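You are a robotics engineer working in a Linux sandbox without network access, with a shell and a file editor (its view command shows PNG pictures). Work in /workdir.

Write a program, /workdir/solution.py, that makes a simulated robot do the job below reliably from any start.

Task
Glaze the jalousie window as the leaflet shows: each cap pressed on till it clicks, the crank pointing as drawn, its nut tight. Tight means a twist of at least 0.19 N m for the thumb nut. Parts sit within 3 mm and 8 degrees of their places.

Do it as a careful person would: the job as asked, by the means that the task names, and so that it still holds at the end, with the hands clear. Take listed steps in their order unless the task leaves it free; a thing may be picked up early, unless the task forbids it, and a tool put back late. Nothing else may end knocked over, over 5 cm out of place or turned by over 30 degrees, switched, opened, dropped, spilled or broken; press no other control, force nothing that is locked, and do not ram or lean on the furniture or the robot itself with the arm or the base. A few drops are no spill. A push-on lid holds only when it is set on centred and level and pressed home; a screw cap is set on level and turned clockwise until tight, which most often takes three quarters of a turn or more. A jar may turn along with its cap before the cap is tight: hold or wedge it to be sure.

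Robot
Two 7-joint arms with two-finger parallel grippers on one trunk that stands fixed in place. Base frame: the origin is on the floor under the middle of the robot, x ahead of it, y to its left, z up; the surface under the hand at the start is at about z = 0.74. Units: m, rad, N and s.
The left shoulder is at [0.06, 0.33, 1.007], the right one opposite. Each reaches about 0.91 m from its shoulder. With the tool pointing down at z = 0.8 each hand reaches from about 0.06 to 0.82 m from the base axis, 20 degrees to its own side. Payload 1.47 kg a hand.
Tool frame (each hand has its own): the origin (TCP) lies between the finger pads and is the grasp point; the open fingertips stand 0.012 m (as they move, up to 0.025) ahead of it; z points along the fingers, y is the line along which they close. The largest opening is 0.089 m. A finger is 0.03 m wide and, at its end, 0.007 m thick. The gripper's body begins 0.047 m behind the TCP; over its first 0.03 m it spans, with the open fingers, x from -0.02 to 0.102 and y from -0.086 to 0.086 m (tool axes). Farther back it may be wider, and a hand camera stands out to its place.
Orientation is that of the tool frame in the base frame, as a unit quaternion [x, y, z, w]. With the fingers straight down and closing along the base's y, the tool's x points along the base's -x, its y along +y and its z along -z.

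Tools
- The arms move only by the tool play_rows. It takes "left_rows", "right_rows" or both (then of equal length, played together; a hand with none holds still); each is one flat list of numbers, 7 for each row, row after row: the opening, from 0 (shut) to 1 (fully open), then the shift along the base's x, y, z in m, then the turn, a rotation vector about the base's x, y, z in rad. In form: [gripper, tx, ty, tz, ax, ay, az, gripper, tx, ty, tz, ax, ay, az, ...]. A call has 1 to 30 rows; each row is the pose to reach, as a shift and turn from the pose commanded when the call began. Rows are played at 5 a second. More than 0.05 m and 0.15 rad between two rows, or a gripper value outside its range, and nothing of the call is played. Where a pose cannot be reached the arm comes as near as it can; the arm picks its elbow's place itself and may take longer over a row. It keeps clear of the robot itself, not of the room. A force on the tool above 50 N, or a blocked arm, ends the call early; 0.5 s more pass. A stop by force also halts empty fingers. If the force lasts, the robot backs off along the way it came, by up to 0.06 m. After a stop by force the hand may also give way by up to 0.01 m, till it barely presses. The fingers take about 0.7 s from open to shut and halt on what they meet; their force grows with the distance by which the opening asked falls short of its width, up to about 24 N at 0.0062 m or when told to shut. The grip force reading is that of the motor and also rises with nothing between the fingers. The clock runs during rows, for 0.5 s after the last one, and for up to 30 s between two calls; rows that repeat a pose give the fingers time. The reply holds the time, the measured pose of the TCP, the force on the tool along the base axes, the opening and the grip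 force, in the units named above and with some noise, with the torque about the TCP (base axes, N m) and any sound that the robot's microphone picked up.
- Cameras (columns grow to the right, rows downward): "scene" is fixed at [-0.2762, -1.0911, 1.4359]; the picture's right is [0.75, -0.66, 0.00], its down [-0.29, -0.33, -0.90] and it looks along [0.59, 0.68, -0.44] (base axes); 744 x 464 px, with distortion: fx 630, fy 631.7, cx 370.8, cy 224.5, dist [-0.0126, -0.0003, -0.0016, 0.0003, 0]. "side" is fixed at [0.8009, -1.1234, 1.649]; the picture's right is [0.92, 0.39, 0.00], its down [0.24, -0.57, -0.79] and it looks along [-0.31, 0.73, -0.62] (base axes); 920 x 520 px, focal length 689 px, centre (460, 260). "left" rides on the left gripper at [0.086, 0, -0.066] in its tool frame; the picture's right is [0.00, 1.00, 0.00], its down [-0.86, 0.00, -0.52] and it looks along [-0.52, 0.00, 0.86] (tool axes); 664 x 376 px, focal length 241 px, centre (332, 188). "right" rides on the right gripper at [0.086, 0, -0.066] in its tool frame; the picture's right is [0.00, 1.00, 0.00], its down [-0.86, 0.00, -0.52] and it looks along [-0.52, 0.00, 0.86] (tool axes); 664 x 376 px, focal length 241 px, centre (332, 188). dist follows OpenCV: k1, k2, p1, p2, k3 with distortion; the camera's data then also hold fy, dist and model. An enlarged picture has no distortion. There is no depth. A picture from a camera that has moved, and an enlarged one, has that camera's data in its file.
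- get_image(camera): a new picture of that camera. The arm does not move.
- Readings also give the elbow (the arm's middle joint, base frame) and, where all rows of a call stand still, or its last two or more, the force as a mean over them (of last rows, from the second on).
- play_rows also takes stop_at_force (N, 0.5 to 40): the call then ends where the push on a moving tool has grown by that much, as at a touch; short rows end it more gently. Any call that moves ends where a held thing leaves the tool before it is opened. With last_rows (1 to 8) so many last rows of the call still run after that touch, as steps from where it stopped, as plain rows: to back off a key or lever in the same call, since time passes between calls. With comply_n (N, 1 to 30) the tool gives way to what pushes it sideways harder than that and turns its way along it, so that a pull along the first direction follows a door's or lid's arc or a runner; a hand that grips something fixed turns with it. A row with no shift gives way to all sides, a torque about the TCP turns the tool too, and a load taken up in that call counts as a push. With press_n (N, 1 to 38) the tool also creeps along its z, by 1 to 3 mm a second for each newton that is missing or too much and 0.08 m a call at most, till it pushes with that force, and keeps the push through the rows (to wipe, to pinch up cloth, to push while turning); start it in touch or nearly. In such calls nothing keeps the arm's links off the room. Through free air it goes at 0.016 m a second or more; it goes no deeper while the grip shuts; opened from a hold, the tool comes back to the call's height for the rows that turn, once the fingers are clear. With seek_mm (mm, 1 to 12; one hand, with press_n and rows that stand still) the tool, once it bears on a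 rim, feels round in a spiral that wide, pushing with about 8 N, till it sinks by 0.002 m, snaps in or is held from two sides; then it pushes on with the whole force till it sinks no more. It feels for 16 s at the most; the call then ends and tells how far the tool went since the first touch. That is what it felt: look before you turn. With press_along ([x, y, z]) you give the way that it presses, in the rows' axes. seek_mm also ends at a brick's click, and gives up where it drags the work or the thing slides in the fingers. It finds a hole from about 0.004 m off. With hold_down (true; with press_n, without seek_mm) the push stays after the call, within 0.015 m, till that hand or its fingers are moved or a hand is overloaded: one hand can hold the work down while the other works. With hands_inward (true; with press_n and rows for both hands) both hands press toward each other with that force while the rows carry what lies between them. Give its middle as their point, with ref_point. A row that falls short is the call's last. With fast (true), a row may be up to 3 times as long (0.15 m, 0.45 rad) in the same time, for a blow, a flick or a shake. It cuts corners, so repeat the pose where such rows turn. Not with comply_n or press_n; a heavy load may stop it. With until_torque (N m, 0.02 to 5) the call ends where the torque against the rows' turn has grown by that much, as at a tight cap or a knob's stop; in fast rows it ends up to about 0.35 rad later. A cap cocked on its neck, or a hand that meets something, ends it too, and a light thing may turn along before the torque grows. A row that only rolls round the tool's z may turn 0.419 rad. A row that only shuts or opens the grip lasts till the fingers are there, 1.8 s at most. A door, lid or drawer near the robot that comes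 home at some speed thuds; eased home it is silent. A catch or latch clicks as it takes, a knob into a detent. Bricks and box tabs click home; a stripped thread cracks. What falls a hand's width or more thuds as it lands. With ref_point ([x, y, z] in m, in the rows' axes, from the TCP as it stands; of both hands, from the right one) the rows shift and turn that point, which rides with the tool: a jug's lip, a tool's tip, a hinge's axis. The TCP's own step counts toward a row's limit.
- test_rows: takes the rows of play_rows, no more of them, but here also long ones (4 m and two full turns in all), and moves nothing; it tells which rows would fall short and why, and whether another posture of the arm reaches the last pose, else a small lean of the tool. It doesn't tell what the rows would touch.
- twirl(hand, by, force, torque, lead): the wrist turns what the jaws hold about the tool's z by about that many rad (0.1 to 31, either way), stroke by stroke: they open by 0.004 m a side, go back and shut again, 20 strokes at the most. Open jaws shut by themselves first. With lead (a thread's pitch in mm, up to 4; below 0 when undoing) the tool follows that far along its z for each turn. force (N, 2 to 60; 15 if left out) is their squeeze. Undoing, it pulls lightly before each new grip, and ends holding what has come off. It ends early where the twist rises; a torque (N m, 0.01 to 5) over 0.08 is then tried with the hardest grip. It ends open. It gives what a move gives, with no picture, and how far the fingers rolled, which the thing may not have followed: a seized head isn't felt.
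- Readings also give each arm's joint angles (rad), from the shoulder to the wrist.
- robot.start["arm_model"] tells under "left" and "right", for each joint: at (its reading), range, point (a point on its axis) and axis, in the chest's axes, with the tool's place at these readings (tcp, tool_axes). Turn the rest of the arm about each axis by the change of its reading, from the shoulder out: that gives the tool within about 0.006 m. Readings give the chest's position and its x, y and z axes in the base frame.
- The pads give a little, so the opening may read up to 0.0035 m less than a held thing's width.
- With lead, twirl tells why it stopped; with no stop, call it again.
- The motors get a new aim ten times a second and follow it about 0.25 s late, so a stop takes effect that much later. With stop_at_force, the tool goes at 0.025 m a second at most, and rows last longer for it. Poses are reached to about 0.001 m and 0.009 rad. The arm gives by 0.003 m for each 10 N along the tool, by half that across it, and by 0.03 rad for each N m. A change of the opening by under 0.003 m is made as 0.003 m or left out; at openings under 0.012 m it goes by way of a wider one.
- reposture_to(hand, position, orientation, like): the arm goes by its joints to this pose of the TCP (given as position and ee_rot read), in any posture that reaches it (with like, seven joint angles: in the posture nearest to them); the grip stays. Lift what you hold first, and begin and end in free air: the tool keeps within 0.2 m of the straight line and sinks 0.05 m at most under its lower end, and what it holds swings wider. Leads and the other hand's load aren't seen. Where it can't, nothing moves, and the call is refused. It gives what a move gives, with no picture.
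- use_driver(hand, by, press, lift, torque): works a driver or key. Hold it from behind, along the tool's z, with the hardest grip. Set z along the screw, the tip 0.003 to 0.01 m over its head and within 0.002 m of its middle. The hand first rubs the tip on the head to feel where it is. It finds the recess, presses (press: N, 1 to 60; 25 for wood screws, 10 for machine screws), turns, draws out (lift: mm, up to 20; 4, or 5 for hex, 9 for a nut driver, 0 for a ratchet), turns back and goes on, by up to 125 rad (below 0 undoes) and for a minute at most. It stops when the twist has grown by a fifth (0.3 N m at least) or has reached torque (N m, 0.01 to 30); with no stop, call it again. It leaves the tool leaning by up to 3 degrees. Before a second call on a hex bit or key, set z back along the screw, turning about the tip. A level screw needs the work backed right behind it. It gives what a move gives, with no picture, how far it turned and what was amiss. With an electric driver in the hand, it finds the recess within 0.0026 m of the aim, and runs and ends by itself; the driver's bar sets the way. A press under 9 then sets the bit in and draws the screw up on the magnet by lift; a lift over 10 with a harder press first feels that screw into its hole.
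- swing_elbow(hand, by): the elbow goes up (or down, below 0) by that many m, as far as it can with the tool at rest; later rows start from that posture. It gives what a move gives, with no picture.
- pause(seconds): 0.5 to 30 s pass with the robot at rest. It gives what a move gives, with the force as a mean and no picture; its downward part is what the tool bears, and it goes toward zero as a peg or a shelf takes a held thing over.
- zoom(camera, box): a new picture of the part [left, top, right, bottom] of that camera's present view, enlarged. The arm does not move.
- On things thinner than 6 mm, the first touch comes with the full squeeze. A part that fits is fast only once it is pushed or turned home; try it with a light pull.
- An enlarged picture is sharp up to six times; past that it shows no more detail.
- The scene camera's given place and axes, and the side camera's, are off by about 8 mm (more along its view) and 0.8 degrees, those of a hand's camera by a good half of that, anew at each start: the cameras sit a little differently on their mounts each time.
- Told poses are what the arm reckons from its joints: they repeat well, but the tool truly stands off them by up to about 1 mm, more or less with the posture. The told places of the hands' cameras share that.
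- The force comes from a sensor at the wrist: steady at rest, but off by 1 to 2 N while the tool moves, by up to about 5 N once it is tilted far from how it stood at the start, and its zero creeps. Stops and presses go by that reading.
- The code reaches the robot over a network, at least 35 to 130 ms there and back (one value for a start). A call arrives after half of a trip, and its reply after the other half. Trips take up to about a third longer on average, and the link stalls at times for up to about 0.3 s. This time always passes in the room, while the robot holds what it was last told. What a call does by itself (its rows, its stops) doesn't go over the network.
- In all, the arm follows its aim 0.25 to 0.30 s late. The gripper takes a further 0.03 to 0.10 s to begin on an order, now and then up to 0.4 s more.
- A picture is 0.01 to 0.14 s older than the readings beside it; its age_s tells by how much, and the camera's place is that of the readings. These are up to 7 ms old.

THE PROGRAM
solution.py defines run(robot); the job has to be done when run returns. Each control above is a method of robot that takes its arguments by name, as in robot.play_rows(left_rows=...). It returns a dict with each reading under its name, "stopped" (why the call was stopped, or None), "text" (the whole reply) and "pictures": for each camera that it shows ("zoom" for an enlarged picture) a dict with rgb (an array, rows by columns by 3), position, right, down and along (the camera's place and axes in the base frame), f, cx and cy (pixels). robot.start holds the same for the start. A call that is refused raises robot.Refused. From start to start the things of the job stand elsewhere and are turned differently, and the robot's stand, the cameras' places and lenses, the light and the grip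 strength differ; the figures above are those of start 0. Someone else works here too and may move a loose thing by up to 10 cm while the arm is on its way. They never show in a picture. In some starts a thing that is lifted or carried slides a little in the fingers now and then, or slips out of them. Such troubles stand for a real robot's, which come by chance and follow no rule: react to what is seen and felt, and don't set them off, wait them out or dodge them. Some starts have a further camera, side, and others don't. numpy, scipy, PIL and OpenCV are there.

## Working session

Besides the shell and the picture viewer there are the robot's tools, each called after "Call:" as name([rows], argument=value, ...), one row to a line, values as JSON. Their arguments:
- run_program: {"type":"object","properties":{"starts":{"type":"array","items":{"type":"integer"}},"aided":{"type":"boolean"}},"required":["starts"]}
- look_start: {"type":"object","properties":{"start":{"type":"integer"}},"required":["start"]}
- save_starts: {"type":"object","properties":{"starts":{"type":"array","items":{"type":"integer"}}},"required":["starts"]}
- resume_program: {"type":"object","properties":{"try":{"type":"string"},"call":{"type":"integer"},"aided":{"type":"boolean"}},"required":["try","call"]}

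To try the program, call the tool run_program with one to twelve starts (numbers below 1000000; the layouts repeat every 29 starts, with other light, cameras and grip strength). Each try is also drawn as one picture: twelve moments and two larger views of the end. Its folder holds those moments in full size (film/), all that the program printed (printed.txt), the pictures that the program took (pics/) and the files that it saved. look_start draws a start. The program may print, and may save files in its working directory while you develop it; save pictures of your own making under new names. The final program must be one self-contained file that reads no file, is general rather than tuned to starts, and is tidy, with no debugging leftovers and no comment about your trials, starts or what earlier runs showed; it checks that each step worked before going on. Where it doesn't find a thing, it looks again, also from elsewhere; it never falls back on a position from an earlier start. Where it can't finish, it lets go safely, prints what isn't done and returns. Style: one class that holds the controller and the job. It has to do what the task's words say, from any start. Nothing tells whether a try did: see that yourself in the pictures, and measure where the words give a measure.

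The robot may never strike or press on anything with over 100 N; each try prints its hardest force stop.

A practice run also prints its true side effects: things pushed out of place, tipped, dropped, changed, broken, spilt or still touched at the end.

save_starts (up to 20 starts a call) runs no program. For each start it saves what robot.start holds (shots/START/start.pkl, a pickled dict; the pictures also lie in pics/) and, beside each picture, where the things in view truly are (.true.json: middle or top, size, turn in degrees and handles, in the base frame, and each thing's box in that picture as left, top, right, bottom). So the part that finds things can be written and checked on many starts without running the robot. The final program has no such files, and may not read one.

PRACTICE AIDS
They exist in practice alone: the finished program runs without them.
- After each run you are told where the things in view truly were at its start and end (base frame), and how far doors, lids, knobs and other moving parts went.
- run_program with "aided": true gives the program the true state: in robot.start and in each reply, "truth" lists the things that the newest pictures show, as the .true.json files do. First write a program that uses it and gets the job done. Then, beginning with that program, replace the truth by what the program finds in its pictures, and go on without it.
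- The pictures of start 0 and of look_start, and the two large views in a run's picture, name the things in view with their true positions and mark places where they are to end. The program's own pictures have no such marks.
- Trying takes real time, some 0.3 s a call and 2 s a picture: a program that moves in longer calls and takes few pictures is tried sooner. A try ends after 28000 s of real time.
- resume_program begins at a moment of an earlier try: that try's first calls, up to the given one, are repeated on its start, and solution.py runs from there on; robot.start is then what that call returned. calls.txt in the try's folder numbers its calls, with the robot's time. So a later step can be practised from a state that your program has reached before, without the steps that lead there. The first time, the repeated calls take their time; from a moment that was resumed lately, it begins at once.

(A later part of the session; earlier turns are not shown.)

```bash
cd /workdir && cat src/d_find.py src/d_plan.py
```

```text
# ---------------------------------------------------------------- finding things

CELL = 0.002
CHART = np.mgrid[0.1:1.15:CELL, -0.9:0.9:CELL].transpose(1, 2, 0)


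def chart(view, image, z):
    """The image as seen from straight above, for things at the level z; zero outside the picture."""
    pixels = project(view, np.dstack([CHART, np.full(CHART.shape[:2], z)])).astype(np.float32)
    return cv2.remap(image.astype(np.float32), pixels[..., 0], pixels[..., 1], cv2.INTER_LINEAR)


def outline(view, solids, grow=0):
    """The pixels that the solids cover."""
    mask = np.zeros(view.rgb.shape[:2], np.uint8)
    for s in solids:
        corners = np.clip(project(view, corners_of([s])), -2e4, 2e4)
        cv2.fillConvexPoly(mask, cv2.convexHull(np.round(corners).astype(np.int32)), 1)
    return cv2.dilate(mask, np.ones((2 * grow + 1, 2 * grow + 1), np.uint8)) > 0


def yellowness(view):
    """1 on the table, in light or shade; 0 on grey, black and white things; about 2 on brass."""
    blue = cv2.GaussianBlur(np.log((view.rgb[..., 2] + 3.0) / (view.rgb[..., 0] + 3.0)), (0, 0), 0.7)
    bare = (blue < -0.5) & (view.rgb[..., 0] > 90)
    return blue / (np.median(blue[bare]) if bare.any() else -1.0)


def greyness(view, glare=False):
    """From 0 to 1; with glare, what is bright enough to be washed-out brass does not count as grey."""
    return np.clip((0.85 - yellowness(view)) / 0.4, 0, 1) * (view.rgb[..., 0] < 222 if glare else 1)


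def contrast_template(inside, around):
    return inside / inside.sum() - around / around.sum()


def search(plan, template, radius, yaws, z, allowed=True):
    """The flat pose and the score of the template's best match on a chart."""
    x, y = np.mgrid[-int(radius / CELL):int(radius / CELL) + 1, -int(radius / CELL):int(radius / CELL) + 1] * CELL
    best = Record(merit=-np.inf)
    for yaw in yaws:
        kernel = template(x * np.cos(yaw) + y * np.sin(yaw), y * np.cos(yaw) - x * np.sin(yaw))
        scores = cv2.filter2D(plan, -1, kernel.astype(np.float32), borderType=cv2.BORDER_CONSTANT) * allowed
        if scores.max() > best.merit:
            best = Record(place=flat(*CHART[np.unravel_index(scores.argmax(), scores.shape)], z, yaw), merit=scores.max())
    return best


def zone(origin, xs, ys):
    """The chart's cells within these ranges of origin's axes."""
    x, y = ((CHART - origin[:2, 3]) @ origin[:2, :2]).transpose(2, 0, 1)
    return (x > xs[0]) & (x < xs[1]) & (y > ys[0]) & (y < ys[1])


def find_frame(views, table):
    """The frame's place, roughly: a grey ring on the table."""
    def ring(x, y):
        off = np.maximum(abs(x) - 0.124, abs(y) - 0.211)
        return contrast_template(abs(off) < 0.008, abs(abs(off) - 0.022) < 0.008)

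    plan = sum(chart(v, greyness(v) * (v.rgb.max(2) > 50), table + 0.0443) for v in views) / len(views)
    return search(plan, ring, 0.3, np.arange(-20, 21, 2) * DEG, table)


def find_leaflet(view, frame):
    """The middle of the leaflet's foot: the near edge of a white board behind the frame."""
    def foot(x, y):
        board = (x > 0) & (x < 0.016)
        return (contrast_template(board & (abs(y) < 0.21), (x < 0) & (x > -0.016) & (abs(y) < 0.21))
                + contrast_template(board & (abs(abs(y) - 0.19) < 0.02), board & (abs(abs(y) - 0.23) < 0.02))) / 2

    white = greyness(view) * (view.rgb.max(2) > 90) * ~outline(view, moved(frame, FRAME_BULK), 2)
    return search(chart(view, white, frame[2, 3]), foot, 0.26, yaw_of(frame) + np.arange(-20, 21, 1.5) * DEG, frame[2, 3],
                  zone(frame, (0.15, 0.45), (-0.25, 0.25)))


def slat_row(offsets, z=0.0):
    """Slats side by side, sampled so densely that their short ends count nearly as much as their long edges."""
    return model([s for y in offsets for s in moved(shift(0, y, z), SHAPES["slat"].solids)], 0.0004, most=20)


def find_holder(view, frame, offsets, expected):
    """The holder's place, be it the expected one or not, from the slats that stand at these offsets in it."""
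    def tops(x, y):
        off = np.min([abs(y - offset) for offset in offsets], 0)
        edges = (off < 0.0045) & (abs(x) < 0.11)
        return contrast_template(edges, (abs(x) < 0.14) & (off < 0.012) & ~edges)

    bulk = moved(frame, FRAME_BULK)
    slope = np.linalg.norm(np.concatenate([cv2.Sobel(view.smooth, -1, *axis) for axis in ((1, 0), (0, 1))], 2), axis=2) / 8
    plan = chart(view, slope / (slope + 8) * ~outline(view, [*bulk, *view.screens], 2), frame[2, 3] + SLAT_REST + SLAT_HEIGHT)
    allowed = zone(frame, (-0.2, 0.3), (0.2, 0.65)) & table_top(view, frame[2, 3])
    guesses = [expected]
    for _ in range(3):
        rough = search(plan, tops, 0.17, np.arange(-70, 70, 2.5) * DEG, frame[2, 3], allowed).place
        guesses += [rough @ shift(x, y) for x, y in product((-0.012, 0, 0.012), (-0.04, 0, 0.04))]
        allowed &= ~zone(rough, (-0.25, 0.25), (-0.05, 0.05))
    row = slat_row(offsets, SLAT_REST)
    fits = [fit([view], row, guess, [0.01, 0.005, 0.0005, 0, 0, 0.03], (0.008, 0.004, 0.002),
                [*bulk, *moved(guess, [HOLDER])], grid([0.006, 0.004, 0, 0, 0, 0.025], 5)) for guess in guesses]
    for found in fits:
        found.colours = [slat_colour(view, found.place @ shift(0, y, SLAT_REST)) for y in offsets]
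    return max(fits, key=lambda found: found.merit - found.colours.count(None))


def slat_colour(view, place):
    """Green or frosted, by the slat's top face; None if the table shows there."""
    pixels = project(view, apply(place, [(x, 0, SLAT_HEIGHT) for x in np.linspace(-0.09, 0.09, 19)]))
    u, v = np.round(pixels[in_picture(view, pixels)]).astype(int).T
    if len(u) < 5:
        return None
    red, green, _ = np.median(view.rgb[v, u], 0)
    return "green" if green > 1.1 * red else "frosted" if np.median(greyness(view)[v, u]) > 0.5 else None


def table_top(view, table):
    """The chart's cells that lie on the table as far as this picture shows it."""
    bare = chart(view, (greyness(view) == 0) & (view.rgb[..., 0] > 110), table) > 0.5
    count, labels, stats, _ = cv2.connectedComponentsWithStats(cv2.erode(bare.astype(np.uint8), np.ones((9, 9))))
    top = np.zeros(bare.shape, np.uint8)
    wide = np.isin(labels, 1 + np.flatnonzero(stats[1:, cv2.CC_STAT_AREA] > 2500))
    if wide.any():
        cv2.fillConvexPoly(top, cv2.convexHull(cv2.findNonZero(wide.astype(np.uint8))), 1)
    return top > 0


def spot_parts(view, table, hidden):
    """Rough places of small parts on the table, outside the hidden pixels: a list of (kind, flat poses to try)."""
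    def disc(plan, radius):
        n = int(radius / CELL)
        kernel = (np.hypot(*np.mgrid[-n:n + 1, -n:n + 1]) <= radius / CELL).astype(np.float32)
        return cv2.filter2D(plan, -1, kernel / kernel.sum())

    clear = chart(view, ~hidden, table + 0.013) * table_top(view, table + 0.013)
    grey = chart(view, greyness(view), table + 0.013) * clear
    light = chart(view, np.log(view.rgb[..., 0] + 10.0), table + 0.013)
    spots = []
    count, labels = cv2.connectedComponents((disc(grey, 0.0045) > 0.6).astype(np.uint8))
    for label in range(1, count):
        cells = CHART[labels == label]
        middle = cells.mean(0)
        axis = np.linalg.eigh((cells - middle).T @ (cells - middle))[1][:, 1]
        if 0.05 < np.ptp(cells @ axis) < 0.14:
            hubs = [flat(*middle + way * (((cells - middle) @ way).min() + 0.011), table, np.arctan2(way[1], way[0]))
                    for way in (axis, -axis)]
            spots.append(("crank", [hub @ shift(*off) for hub in hubs
                                    for off in ((0, 0), (0, -0.01), (0, 0.01), (-0.013, 0), (0.013, 0))]))
    ring = (abs(np.hypot(*np.mgrid[-4:5, -4:5]) - 3.6) < 0.6).astype(np.uint8)
    holes = (cv2.erode(light, ring) - disc(light, 0.002)) * (disc(clear, 0.005) > 0.95)
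    holes *= disc(chart(view, greyness(view, glare=True), table + 0.013) * clear, 0.012) < 0.3
    brass = disc(chart(view, yellowness(view) > 1.4, table + 0.013) * clear, 0.009)
    for kind, scores, most in (("nut", holes / 0.15, 2), ("nut", brass / 0.35, 2), ("cap", disc(grey, 0.0125) / 0.45, 14)):
        for _ in range(most):
            cell = np.unravel_index(scores.argmax(), scores.shape)
            if scores[cell] < 1:
                break
            spots.append((kind, [flat(*CHART[cell], table, 0)]))
            scores = scores * (np.linalg.norm(CHART - CHART[cell], axis=2) > 0.02)
    return spots


def fit_lying(view, kind, place, screens):
    """Fits a part that lies on the table, from a rough place."""
    spin = 0.15 if kind == "crank" else 0.3
    return fit([view], SHAPES[kind], place, [0.01, 0.01, 0.0004, 0, 0, spin], (0.008, 0.003, 0.002, 0.0012), screens,
               grid([0.0064, 0.0064, 0, 0, 0, 0.6 * spin], 7), pose(apply(place, 0.007 * UP)))


def share_in_sight(view, kind, found):
    return found.seen / max(1, len(visible(Record(**{**vars(view), "screens": []}), SHAPES[kind], found.place)))


def underside_shows(view, kind, place, screens):
    """1 if the cap's mouth or the nut's boss shows where place has it, -1 if it should but does not, else 0."""
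    probe = kind in UNDERSIDES and edge_probe(view, UNDERSIDES[kind], place, 0.001, screens)
    if not probe or unit(place[:3, 3] - view.camera[:3, 3]) @ place[:3, 2] < 0.2:
        return 0
    return 1 if np.percentile(probe.strength[:, 0], 25) > 0.45 else -1


def support(view, kind, place, screens):
    """Like a fit's merit, but lenient toward bevels, so that it falls only by the edges that are missing."""
    probe = edge_probe(view, SHAPES[kind], place, 0.003, screens)
    if probe is None:
        return 0.0
    return (probe.strength / (1 + (probe.offsets / np.maximum(0.0008 * probe.scale[:, None], 0.6)) ** 2) ** 2).max(1).mean()


def fit_lies(view, kind, spots, screens):
    """Fits of the part at these flat poses in all its lies, the likeliest first."""
    fits = [Record(lie=index, **vars(fit_lying(view, kind, spot @ flat(0, 0, 0, yaw) @ rest.place, screens)))
            for (index, rest), spot in product(enumerate(LIES[kind]), spots) for yaw in rest.yaws]
    if kind == "crank":
        grey = greyness(view) * ~outline(view, [*screens, *view.screens])
        return sorted(fits, key=lambda f: -support(view, kind, f.place, screens)
                      * grey[outline(view, moved(f.place, SHAPES[kind].solids))].sum() ** 2)
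    enough = max(1, *(found.seen for found in fits)) / 2
    return sorted(fits, key=lambda f: 0.06 * (lean_of(f.place) > 1) - support(view, kind, f.place, screens) * min(1, f.seen / enough))


def recognise(view, kind, spots, screens):
    """The part that lies at one of these flat poses, any way up; None if the picture shows no such part there."""
    fits = fit_lies(view, kind, spots, screens)
    if kind != "crank":
        fits = fit_lies(view, kind, [flat(*apply(fits[0].place, 0.007 * UP)[:2], spots[0][2, 3], 0)], screens)
    best, reverse = fits[0], next(found for found in fits if found.place[:3, 2] @ fits[0].place[:3, 2] < -0.5)
    if kind == "cap" or lean_of(best.place) < 1:
        best = max(best, reverse, key=lambda found: underside_shows(view, kind, found.place, screens))
    pixels = outline(view, moved(best.place, SHAPES[kind].solids)) & ~outline(view, [*screens, *view.screens])
    if best.merit < (0.27 if kind == "cap" else 0.21) or share_in_sight(view, kind, best) < 0.6 or not pixels.any():
        return None
    if greyness(view, glare=True)[pixels].mean() < 0.3 if kind == "nut" else greyness(view)[pixels].mean() > 0.3:
        return Record(kind=kind, place=best.place, lie=best.lie)


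# ---------------------------------------------------------------- room for the hand, and grasps

MARGINS = (0.0012, 0.0025, 0.005, 0.012)
RIGHTING_GAIN = 5


@lru_cache(maxsize=None)
def hand_points(millimetres):
    """Points all over the hand at this opening, in the tool frame."""
    points = []
    for s in [*finger_solids(millimetres / 1000), *HAND_BODY]:
        front = max(s.top[:, 2].max(), s.bottom[:, 2].max())
        spacing = 0.004 if front > 0 else 0.006 if front > -0.04 else 0.011 if front > -0.17 else 0.02
        corners = np.array([s.bottom, s.top])[:, (0, 1, 3, 2)].reshape(2, 2, 2, 3)
        steps = [np.linspace(0, 1, 2 + int(np.linalg.norm(np.diff(corners, axis=a), axis=3).max() / spacing)) for a in range(3)]
        solid = np.einsum("ai,bj,ck,ijkd->abcd", *[np.c_[1 - t, t] for t in steps], corners)
        skin = np.ones(solid.shape[:3], bool)
        skin[1:-1, 1:-1, 1:-1] = False
        points.append(solid[skin])
    return np.vstack(points)


def relief_cells(points):
    return np.clip(np.round((points[:, :2] + (0.1, 1.0)) * 1000), 0, (1399, 1999)).astype(np.int32)


def make_relief(solids, table):
    """Height maps (millimetres) of the solids on the table, grown by each of the margins."""
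    maps = np.full((len(MARGINS), 1400, 2000), int(1000 * table), np.int16)
    for corners in sorted((corners_of([s]) for s in solids), key=lambda c: c[:, 2].max()):
        hull = cv2.convexHull(relief_cells(corners)[:, ::-1].copy())
        for heights, margin in zip(maps, MARGINS):
            top = int(1000 * (corners[:, 2].max() + margin))
            cv2.fillConvexPoly(heights, hull, top)
            cv2.polylines(heights, [hull], True, top, int(2000 * margin))
    return maps


def room(relief, points):
    """How many of the margins the points keep from all that is under them: 0 where they would touch."""
    rows, columns = relief_cells(points).T
    return int((relief[:, rows, columns] <= 1000 * points[:, 2]).all(1).sum())


def hand_room(relief, tool, opening):
    points = hand_points(round(1000 * opening))
    return room(relief, apply(tool, points[::29])) and room(relief, apply(tool, points))


def grasp(spot, heading, pitch, slide, floor, width, cost=0.0, skew=0.0, across=None):
    """Fingers round the spot that far along a part, their lowest corner at floor; skew turns the part as they shut."""
    axes = upright(0, pitch)
    tips = np.array([slide + 0.013 * pitch, 0, floor + 0.015 * abs(np.sin(pitch))])
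    local = pose(tips - tip_of(width) * axes[:, 2], axes)
    return Record(tool=flat(spot, 0, 0, heading + skew) @ local, held=inverse(flat(spot, 0, 0, heading) @ local),
                  pitch=pitch, slide=slide, floor=floor, skew=skew, width=width, across=across or width, cost=cost)


def leans(kind):
    """Pitches, slides and floors for the fingers, each with its cost; the high floor is for parts between slats."""
    slides, best = (0, -0.004, 0.004, -0.008, 0.008), 0 if kind == "nut" else 20 * DEG
    return ([(pitch, slide, 0.0035, 3 * abs(pitch - best) + (slide / 0.006) ** 2 + 2 * (pitch > 45 * DEG))
             for pitch, slide in product(np.arange(-20, 51, 10) * DEG, slides)]
            + [(pitch, slide, 0.0095, 5 + (slide / 0.006) ** 2) for pitch, slide in product((-3 * DEG, 0), slides)])


def upright_grasps(kind):
    for pitch, slide, floor, cost in leans(kind):
        if kind == "cap":
            for face, skew in product(range(4), np.array([0, -12, 12, -22, 22, -38, 38]) * DEG):
                width, other = (0.02, 0.023) if face % 2 == 0 else (0.023, 0.02)
                yield grasp(0, face * 90 * DEG, pitch, slide, floor, width, cost + 0.6 * (face % 2) + 10 * abs(skew),
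                            skew, width * np.cos(skew) + other * abs(np.sin(skew)))
        elif kind == "nut":
            yield from (grasp(0, h * 15 * DEG, pitch, slide, floor, 0.025, cost) for h in range(24))
        elif floor < 0.005:
            yield from (grasp(0.062, h * 30 * DEG, pitch, slide, 0.015, 0.015, cost + 4) for h in range(12))
            for x, heading, skew in product((0, 0.012, 0.024, 0.036), (0, np.pi), np.array([0, -10, 10]) * DEG):
                width = 0.024 - 0.13 * max(0, x - 0.012)
                if slide == 0:
                    yield grasp(x, heading, pitch, 0, 0.0025, width, cost + 60 * x + 5 * abs(skew), skew, width + 0.04 * abs(skew))


def fallen_grasps(kind, rest):
    """Grasps by which a fallen part is only moved."""
    size = np.ptp(apply(rest, corners_of(SHAPES[kind].solids)), axis=0)
    for (pitch, slide, floor, cost), face, skew in product(leans(kind), range(4), np.array([0, -15, 15, -35, 35]) * DEG):
        width, other = size[1::-1] if face % 2 == 0 else size[:2]
        if kind != "crank":
            yield grasp(0, face * 90 * DEG, pitch, slide, floor, width, cost + 3 + 5 * abs(skew),
                        skew, width * np.cos(skew) + other * abs(np.sin(skew)))
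        elif face % 2 == 0 and not skew and not slide:
            width, across = (0.012, 0.012) if lean_of(rest) > 1 else (0.022, 0.026)
            yield grasp(0.012, face * 90 * DEG, pitch, 0, floor, width, cost + 3, across=across)


def turning_grasps(kind, rest):
    """Grasps on a fallen part, each with an angle by which the hand can roll it about its length before letting go."""
    if kind == "crank" and lean_of(rest) < 1:
        for heading, pitch, angle in product((0, np.pi), np.array([0, 15, 30]) * DEG, (-42 * DEG, 42 * DEG)):
            yield grasp(0.012, heading, pitch, 0, 0.0025, 0.022, 1 + pitch, across=0.026), angle
        return
    handle = apply(rest, (0.062, 0, 0.027) if kind == "crank" else (0, 0, 0.009))
    handle[2] = max(handle[2], 0.007)
    width = 0.015 if kind == "crank" else np.ptp(apply(rest, SHAPES[kind].points)[:, 0])
    for sense, (pitch, last) in product((-1, 1), np.array([(55, -25), (48, -22), (-25, 55), (-14, 56)]) * DEG):
        g = grasp(0, sense * 90 * DEG, pitch, 0, 0, width, 1 + 0.5 * (pitch < 0) + 5 * (80 * DEG - abs(last - pitch)))
        from_corner = min(0.015, (handle[2] - 0.002 - 0.004 * np.cos(pitch)) / abs(np.sin(pitch)))
        g.tool[:3, 3] = handle - g.tool[:3, :3] @ (np.sign(pitch) * (from_corner - 0.015), 0, tip_of(width) - 0.004)
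        if kind != "crank" or pitch > 0:
            yield g, sense * (last - pitch)


def righting_grasps(kind, rest):
    """The turning grasps that bring a fallen part toward upright, with the lie in which it then comes to rest."""
    for g, angle in turning_grasps(kind, rest):
        rolled, quarter = pose(axes=turn(x=angle)), turn(x=np.sign(angle) * 90 * DEG) @ rest[:3, :3]
        if quarter[2, 2] > rest[2, 2] + 0.5:
            lowest = min(apply(rolled @ rest, SHAPES[kind].points)[:, 2].min(),
                         apply(rolled @ g.tool, hand_points(round(1000 * g.across) + 8))[:, 2].min() - 0.002)
            g.held, g.cost = inverse(raised(rolled @ g.tool, -lowest)), g.cost - RIGHTING_GAIN
            g.lie, g.rest = max(((index, flat(0, 0, 0, yaw) @ other.place) for (index, other), yaw
                                 in product(enumerate(LIES[kind]), (0, np.pi))),
                                key=lambda lie: (lie[1][:3, :3] * quarter).sum(0) @ (0.01, 0, 1))
            yield g


@lru_cache(maxsize=None)
def grasps(kind, index):
    """All ways to take a small part that has this lie, best first, each with the lie in which it sets the part down."""
    rest = LIES[kind][index].place
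    found = [Record(**vars(g), lie=index, rest=rest) for g in (fallen_grasps(kind, rest) if index else upright_grasps(kind))]
    found += righting_grasps(kind, rest) if index else []
    for g in found:
        g.tool = inverse(rest) @ g.tool
    return sorted(found, key=lambda g: g.cost)


@lru_cache(maxsize=None)
def fingertip_holds(kind, index):
    """The ways to set the shut fingertips, or the tip of one open finger, just over a part's top, best first."""
    rest, spot = LIES[kind][index].place, 0.01 * (kind == "crank") * (1 if index else 2.4)
    top = apply(rest, corners_of(SHAPES[kind].solids[:1]))[:, 2].max()
    stances = [*product([0], (0, -20, 20, 40), (0, -18, 18)), *product((0, -0.03, 0.03), (-6, 6), [0]), (-0.03, 0, 0), (0.03, 0, 0)]
    holds = []
    for (face, pitch, roll), along, across in product(stances, (0, -0.5, 0.5, -1, 1), (0, -0.005, 0.005)):
        axes, opening = turn(x=roll * DEG) @ upright(0, pitch * DEG), 2 * abs(face)
        ends = (face, face + np.sign(face) * 0.006) if face else (-0.006, 0.006)
        tips = np.array(rectangle((-0.0135, 0.0135), ends, tip_of(opening))) @ axes.T
        lowest = tips[tips[:, 2] < tips[:, 2].min() + 0.003].mean(0)
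        off = np.array([0.005 * along, across, 0])
        local = pose(off * (3 if abs(pitch) < 10 else 1, 1, 1) + (top + 0.003) * UP - lowest, axes)
        holds += [Record(tool=inverse(rest) @ flat(spot, 0, 0, heading * DEG) @ local, opening=opening,
                         off=rest[:3, :3].T @ turn(z=heading * DEG) @ off,
                         cost=(abs(pitch) + 3 * abs(roll)) * DEG + 100 * np.linalg.norm(off) + 10 * opening)
                  for heading in range(0, 360, 15)]
    return sorted(holds, key=lambda g: g.cost)
```

```bash
cd /workdir && cat src/e_ctrl.py
```

```text
# ---------------------------------------------------------------- the controller and the job

class Trouble(Exception):
    """A step went wrong in a way that the step itself cannot mend."""


class Slip(Trouble):
    """A part has left the fingers."""


class OutOfReach(Trouble):
    """The arm has stopped short of a pose, without having met anything."""


class Glazier:
    def __init__(self, robot):
        self.robot = robot
        self.reading = robot.start
        self.grip = {hand: 1.0 for hand in SIDE}
        self.mount_error = {hand: np.zeros(6) for hand in SIDE}
        chest = np.array(robot.start["chest position"])
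        self.shoulder = {hand: chest + robot.start["arm_model"][hand]["point"][1] for hand in SIDE}
        self.table = TABLE
        self.frame = self.leaflet = self.holder = None
        self.loose = []         # the small parts that lie on the table
        self.racked = []        # the slats that stand in the holder
        self.fitted = []        # all that is on the window
        self.obstacles = []     # solids round things that were felt but not seen
        self.shunned = []       # tool poses at which a grasp has failed
        self.last_seen = []     # points near which parts that are being looked for were last known to be
        self.troubles = 0       # how often a step has gone wrong
        self.clicks = 0         # how many clicks the microphone has picked up
        self.load = {}          # for each hand that holds a part: that part, with its place in the tool frame

    # ------------------------------------------------------------ readings and moves

    def tool(self, hand):
        return pose(self.reading[hand + "_position"], Rotation.from_quat(self.reading[hand + "_ee_rot"]).as_matrix())

    def opening(self, hand):
        return self.reading[hand + "_grip_width"]

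    def holds(self, hand):
        return self.opening(hand) > max(0.002, self.load[hand].width - 0.008)

    def carries_slat(self, hand):
        return hand in self.load and self.load[hand].kind == "slat"

    def wrist_roll(self, hand, tool):
        """Roughly what the last joint reads at this pose."""
        away = tool[:3, 3] - 0.2 * tool[:3, 2] - self.shoulder[hand]
        return wrap(SIDE[hand] * (lean_and_spin(tool[:3, :3])[1] - np.arctan2(away[1], away[0])) - np.pi)

    def wrist(self, hand, tool):
        """The shortest way from the shoulder to the wrist at this pose."""
        along = tool[:3, 2]
        away = tool[:3, 3] - 0.247 * along - self.shoulder[hand]
        return away - 0.076 * unit(away - (away @ along) * along)

    def stretch(self, hand, tool):
        return np.linalg.norm(self.wrist(hand, tool))

    def wrist_bend(self, hand, tool):
        """How far the tool points below the line of the forearm, with the elbow up."""
        wrist = self.wrist(hand, tool)
        span, level = np.linalg.norm(wrist), unit(wrist[:2])
        corner = np.arccos(np.clip((span ** 2 + FOREARM ** 2 - UPPER_ARM ** 2) / (2 * span * FOREARM), -1, 1))
        return np.arctan2(-tool[2, 2], tool[:2, 2] @ level) - np.arctan2(-wrist[2], wrist[:2] @ level) - corner - FOREARM_KINK

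    def reaches(self, hand, tool):
        """Whether the hand gets to this pose, coming down from the height at which it travels, with its wrist bent."""
        above = raised(tool, max(0, self.table + TRAVEL_HEIGHT - tool[2, 3]))
        return (max(self.stretch(hand, tool), self.stretch(hand, above)) < ARM_STRETCH
                and abs(self.wrist_roll(hand, tool)) < 2.6 and self.wrist_bend(hand, raised(tool, 0.02)) > 0.22)

    def within_reach(self, hand, tool):
        """This pose, drawn toward the shoulder as far as the arm needs."""
        while self.stretch(hand, tool) > ARM_STRETCH - 0.02:
            tool = shift(*0.01 * unit(self.shoulder[hand] - tool[:3, 3])[:2]) @ tool
        return tool

    def rows_to(self, hand, goals, step=0.045, swing=0.14):
        """The poses, one a row, that lead through goals without winding the wrist past its stop."""
        here, poses = self.tool(hand), []
        joint = self.reading[hand + "_joint angles"][6]
        roll = joint + wrap(self.wrist_roll(hand, here) - joint)
        for goal in goals:
            (lean0, spin0), (lean1, spin1) = lean_and_spin(here[:3, :3]), lean_and_spin(goal[:3, :3])
            spin = wrap(spin1 - spin0)
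            goal_roll = roll + wrap(self.wrist_roll(hand, goal) - roll)
            if abs(spin) > 0.3 or abs(goal_roll) > 2.9:
                goal_roll = self.wrist_roll(hand, goal)
                spin += 2 * np.pi * np.round((SIDE[hand] * (goal_roll - roll) - spin) / (2 * np.pi))
            way = goal[:3, 3] - here[:3, 3]
            count = 1 + int(max(np.linalg.norm(way) / step, (abs(spin) + np.linalg.norm(lean1 - lean0)) / swing))
            for part in np.arange(1, count + 1) / count:
                poses.append(pose(here[:3, 3] + part * way, turn(*lean0 + part * (lean1 - lean0))
                                  @ turn(z=spin0 + part * spin) @ FINGERS_DOWN))
            here, roll = goal, goal_roll
        return poses

    def rows(self, hand, poses):
        """The argument of play_rows for these poses, from where the tool stands."""
        here, turned, rows = self.tool(hand), np.zeros(3), []
        for p in poses:
            short = rotation_between(here, p)
            turned = min((short, short - 2 * np.pi * unit(short)), key=lambda t: np.linalg.norm(t - turned))
            rows.append([self.grip[hand], *(p[:3, 3] - here[:3, 3]), *turned])
        return {hand + "_rows": np.ravel(rows).tolist()}

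    def play(self, hand, poses, **options):
        """Plays poses as rows; returns why the call stopped, or None."""
        return self.heed(hand, self.robot.play_rows(**self.rows(hand, poses), **options))

    def heed(self, hand, reading):
        """Takes in the reply to a move."""
        self.reading = reading
        self.clicks += any(line.startswith("heard") and "snap" in line for line in self.reading["text"].splitlines())
        if hand in self.load and ("left the tool" in (self.reading["stopped"] or "") or not self.holds(hand)):
            self.last_seen.append(self.tool(hand)[:3, 3])
            raise Slip(f"the {self.load.pop(hand).kind} slipped from the fingers")
        return self.reading["stopped"]

    def move(self, hand, *goals, step=0.045, brisk=False):
        """Moves through goals in free air."""
        poses = self.rows_to(hand, goals, *((0.055, 0.25) if brisk else (step,)))
        while poses:
            count = 1
            while count < min(30, len(poses)) and np.linalg.norm(rotation_between(self.tool(hand), poses[count])) < 2.9:
                count += 1
            if self.play(hand, poses[:count], fast=brisk):
                raise Trouble(f"the {hand} hand did not get through: {self.reading['stopped']}")
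            if distance(self.tool(hand), poses[count - 1]) > 0.012:
                raise OutOfReach(f"the {hand} hand does not reach where it should")
            poses = poses[count:]

    def settle(self, hand, goal):
        """Moves to a nearby goal and takes up what the arm leaves of the way."""
        for _ in range(3):
            self.move(hand, goal, step=0.025)
            if distance(self.tool(hand), goal) < 0.0007 and np.linalg.norm(rotation_between(self.tool(hand), goal)) < 0.006:
                break

    def feel(self, hand, goal, force, step=0.004, **options):
        """Moves straight toward goal till the push has grown by force; returns whether it has."""
        poses = self.rows_to(hand, [goal], max(step, distance(self.tool(hand), goal) / 29))
        return bool(self.play(hand, poses, stop_at_force=force, **options))

    def set_grip(self, hand, opening):
        self.grip[hand] = float(np.clip(opening / WIDEST, 0, 1))
        self.play(hand, [self.tool(hand)])

    def travel_level(self, hand):
        return self.table + TRAVEL_HEIGHT + 0.08 * self.carries_slat(hand)

    def route(self, hand, goal):
        """The corners of a way up, across over everything on the table, and down to goal."""
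        here, relief = self.tool(hand), self.relief()
        for level in self.travel_level(hand) + np.arange(5) * 0.04:
            up, over = (raised(p, max(0, level - p[2, 3])) for p in (here, goal))
            across = self.rows_to(hand, [up, over])[len(self.rows_to(hand, [up])):-1]
            if all(hand_room(relief, p, self.grip[hand] * WIDEST) == len(MARGINS) for p in across):
                break
        return ([up, up] if up[2, 3] > here[2, 3] + 0.01 else []) + ([over, over, goal] if over[2, 3] > goal[2, 3] else [goal])

    def unwind(self, hand):
        """Brings the arm back to its plain posture, by way of a pose at which the upper arm stands upright."""
        y, z, axes = SIDE[hand] * 0.42, self.table + 0.35, upright(0, 20 * DEG)
        try:
            self.move(hand, *self.route(hand, pose((0.61, y, z), axes)), brisk=not self.carries_slat(hand))
        except OutOfReach:
            if self.tool(hand)[2, 3] < self.travel_level(hand) - 0.005:
                raise
        for x in (0.48, 0.53, 0.57):
            with suppress(self.robot.Refused):
                self.heed(hand, self.robot.reposture_to(hand=hand, position=[x, y, float(z)], like=PLAIN_POSTURE,
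                                                        orientation=Rotation.from_matrix(axes).as_quat().tolist()))
                return

    def travel(self, hand, goal):
        """Goes to goal over everything on the table, first unwinding the arm if a joint would meet its stop."""
        trial = self.robot.test_rows(**self.rows(hand, self.rows_to(hand, self.route(hand, goal), 0.1, 0.4)[:30]))
        if "every row is in reach" not in trial["text"] or abs(np.take(self.reading[hand + "_joint angles"], (0, 2))).max() > 2.4:
            self.unwind(hand)
        self.move(hand, *self.route(hand, goal), brisk=not self.carries_slat(hand))

    def make_way(self, hand):
        """Takes the hand back to its own side."""
        rest = pose((0.36, SIDE[hand] * 0.52, self.table + 0.33), upright(0, 20 * DEG))
        if distance(self.tool(hand), rest) > 0.05:
            self.travel(hand, rest)

    # ------------------------------------------------------------ cameras

    def look(self, hand, points=None):
        """A picture of the hand's camera, enlarged round points if they are given."""
        size = np.array([664, 376])
        box = [0, 0, *size]
        if points is not None:
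            camera = self.tool(hand) @ CAMERA_MOUNT @ twist(self.mount_error[hand])
            pixels = project(Record(camera=camera, f=241.4, centre=size / 2), points)
            half = size / 2 * np.clip((np.ptp(pixels, axis=0) / size).max(), 1 / 6, 1)
            middle = np.clip((pixels.max(0) + pixels.min(0)) / 2, half, size - half)
            box = [*(middle - half), *(middle + half)]
        if box[2] - box[0] > 640:
            picture = self.robot.get_image(camera=hand)["pictures"][hand]
        else:
            picture = self.robot.zoom(camera=hand, box=[round(float(b), 1) for b in box])["pictures"]["zoom"]
        return make_view(picture, self.mount_error[hand], self.opening(hand))

    def look_at(self, hand, kind, place, around=0.012):
        corners = apply(place, SHAPES[kind].points)
        return self.look(hand, np.vstack([corners + offset for offset in grid([around, around, 0], 2)]))

    def overhead(self, hand, point, height):
        """The pose at which the camera looks straight down on this point of the table, or the nearest in reach."""
        axes = upright(0, CAMERA_SLANT)
        return self.within_reach(hand, pose((*point[:2], self.table + height) - axes @ CAMERA_MOUNT[:3, 3], axes))

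    def aside(self):
        """A step by which the viewpoints move after each trouble, so that things are seen from elsewhere."""
        return 0.035 * min(1, self.troubles) * turn(z=2.4 * self.troubles)[0]

    def look_down(self, hand, point, height):
        """A picture from above this point of the table, or from as near as the arm gets, with the fingers wide open."""
        with suppress(OutOfReach):
            self.travel(hand, self.overhead(hand, point, height))
        if self.grip[hand] < 1:
            self.set_grip(hand, WIDEST)
        return self.look(hand)

    # ------------------------------------------------------------ what stands where

    def solids(self, without=None):
        """All that is known to stand on the table."""
        solids = self.obstacles + ([] if self.frame is None else moved(self.frame, FRAME_BULK))
        solids += [] if self.leaflet is None else moved(self.leaflet, LEAFLET)
        solids += [] if self.holder is None else moved(self.holder, [HOLDER])
        for part in self.loose + self.racked + self.fitted:
            solids += [] if part is without else moved(part.place, SHAPES[part.kind].solids)
        return solids

    def relief(self, without=None):
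        return make_relief(self.solids(without), self.table)

    def calibrate_camera(self, hand):
        """Finds the camera's mount from pictures of the fingers, wide open and nearly shut."""
        views = []
        for opening, sides in ((0.035, [(-1, 1)]), (WIDEST, [(-1,), (1,)])):
            self.set_grip(hand, opening)
            self.reading = self.robot.pause(seconds=0.5)
            for side in sides:
                corners = [(x, s * (opening / 2 + y), tip_of(opening) + z)
                           for s, x, y, z in product(side, (-0.02, 0.02), (-0.004, 0.024), (0.004, -0.055))]
                views.append(self.look(hand, apply(self.tool(hand), corners)))
        result = max((calibrate(guess, views) for guess in grid([0.004, 0.006, 0.011, 0, 0, 0], 3)), key=lambda r: r.merit)
        if result.merit < 0.28:
            raise Trouble(f"the {hand} camera does not show its fingers well")
        self.mount_error[hand] = result.mount_error
        return views

    def find_window(self):
        """Calibrates both cameras and finds the frame and the leaflet."""
        fingers, wide = {}, {}
        for hand, y in (("left", 0.45), ("right", -0.05)):
            self.look_down(hand, (0.55, y), 0.47)
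            fingers[hand], wide[hand] = self.calibrate_camera(hand), self.look(hand)
        frame = find_frame(list(wide.values()), self.table).place
        for hand, x, y in (("left", 0.02, 0.24), ("right", 0.06, -0.1)):
            view = self.look_down(hand, apply(frame, (x, y, 0)), 0.42)
            found = fit([view], FRAME, frame, [0.01, 0.01, 0.005, 0, 0, 0.03], (0.014, 0.006, 0.003),
                        tries=grid([0.008, 0.008, 0.006, 0, 0, 0.025], 5))
            if found.merit < 0.18:
                raise Trouble("the window frame is not in sight")
            frame = flat(*found.place[:2, 3], self.table, yaw_of(found.place))
            result = calibrate(self.mount_error[hand], fingers[hand], [wide[hand], view], frame)
            self.mount_error[hand], frame = result.mount_error, result.frame
            if hand == "left":
                self.make_way(hand)
        self.frame, self.table = frame, frame[2, 3]
        leaflet = find_leaflet(view, frame)
        self.leaflet = leaflet.place if leaflet.merit > 0.5 else frame @ shift(0.2)

    def find_slats(self):
        """Finds the holder and the slats that still stand in it."""
        offsets = [y for y in HOLDER_SLOTS if y not in [part.offset for part in self.fitted if part.kind == "slat"]]
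        guess = self.frame @ shift(0.04, 0.38) if self.holder is None else self.holder
        for x, y, height in ((0.02, 0, 0.46), (0.02, 0, 0.4), (-0.06, 0.03, 0.43), (0.06, -0.03, 0.43), (0, 0.06, 0.37)):
            view = self.look_down("left", apply(guess, (x, y, 0)) + self.aside(), height)
            holder = find_holder(view, self.frame, offsets, guess)
            if holder.merit < 0.2 or sorted(map(str, holder.colours)) != sorted(SLAT_COLOURS[-len(offsets):]):
                continue
            as_expected, guess = distance(holder.place, guess) < (0.05 if holder.merit > 0.32 else 0.003), holder.place
            if as_expected:
                self.holder = holder.place
                self.racked = [Record(kind="slat", place=holder.place @ shift(0, offset, SLAT_REST), offset=offset, colour=colour)
                               for offset, colour in zip(offsets, holder.colours)]
                return
        raise Trouble("the slats are not in sight")

    def sight_frame(self, views, near):
        """The frame's place as these pictures show it, true above all round the pose near."""
        others = [s for part in self.racked + self.fitted for s in moved(part.place, SHAPES[part.kind].solids)]
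        for hand, part in self.load.items():
            others += moved(self.tool(hand) @ part.held, SHAPES[part.kind].solids)
        frame = fit(views, FRAME, self.frame, [0.003, 0.003, 0.002, 0.004, 0.004, 0.004], (0.006, 0.003, 0.0015), others,
                    grid([0.003, 0.003, 0.002, 0, 0, 0], 5), near)
        return frame.place if frame.merit > 0.15 and frame.seen > 80 else self.frame

    def scan(self, hand, point, height=0.4):
        """Looks down on this point and adds the small parts that show there and are not known yet."""
        self.make_way(OTHER[hand])
        view = self.look_down(hand, point, height)
        correction = self.frame @ inverse(self.sight_frame([view], self.frame))
        view.camera = correction @ view.camera
        for kind, spots in spot_parts(view, self.table, outline(view, [*self.solids(), *view.screens], 1)):
            screens = self.solids()
            u, v = np.round(project(view, apply(spots[0], (0, 0, 0.013)))).astype(int)
            if self.count(kind) < WANTED[kind] and not outline(view, screens, 1)[v, u]:
                close = self.look_at(hand, kind, spots[0], 0.02)
                close.camera = correction @ close.camera
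                self.loose += filter(None, [recognise(close, kind, spots, screens)])

    def count(self, kind):
        return sum(part.kind == kind for part in [*self.loose, *self.racked, *self.fitted, *self.load.values()])

    def survey(self):
        """Looks over the table till all the small parts are found."""
        points = list(apply(self.frame, [(x, y, 0) for x, y in VIEWPOINTS]))
        for point in points[:2] + self.last_seen[::-1] + points[2:]:
            if all(self.count(kind) == number for kind, number in WANTED.items()):
                break
            if not any(np.linalg.norm(part.place[:2, 3] - point[:2]) < 0.003 for part in self.loose):
                self.scan("left" if point[1] > self.frame[1, 3] + 0.1 else "right", point + self.aside())
        self.last_seen = []
```

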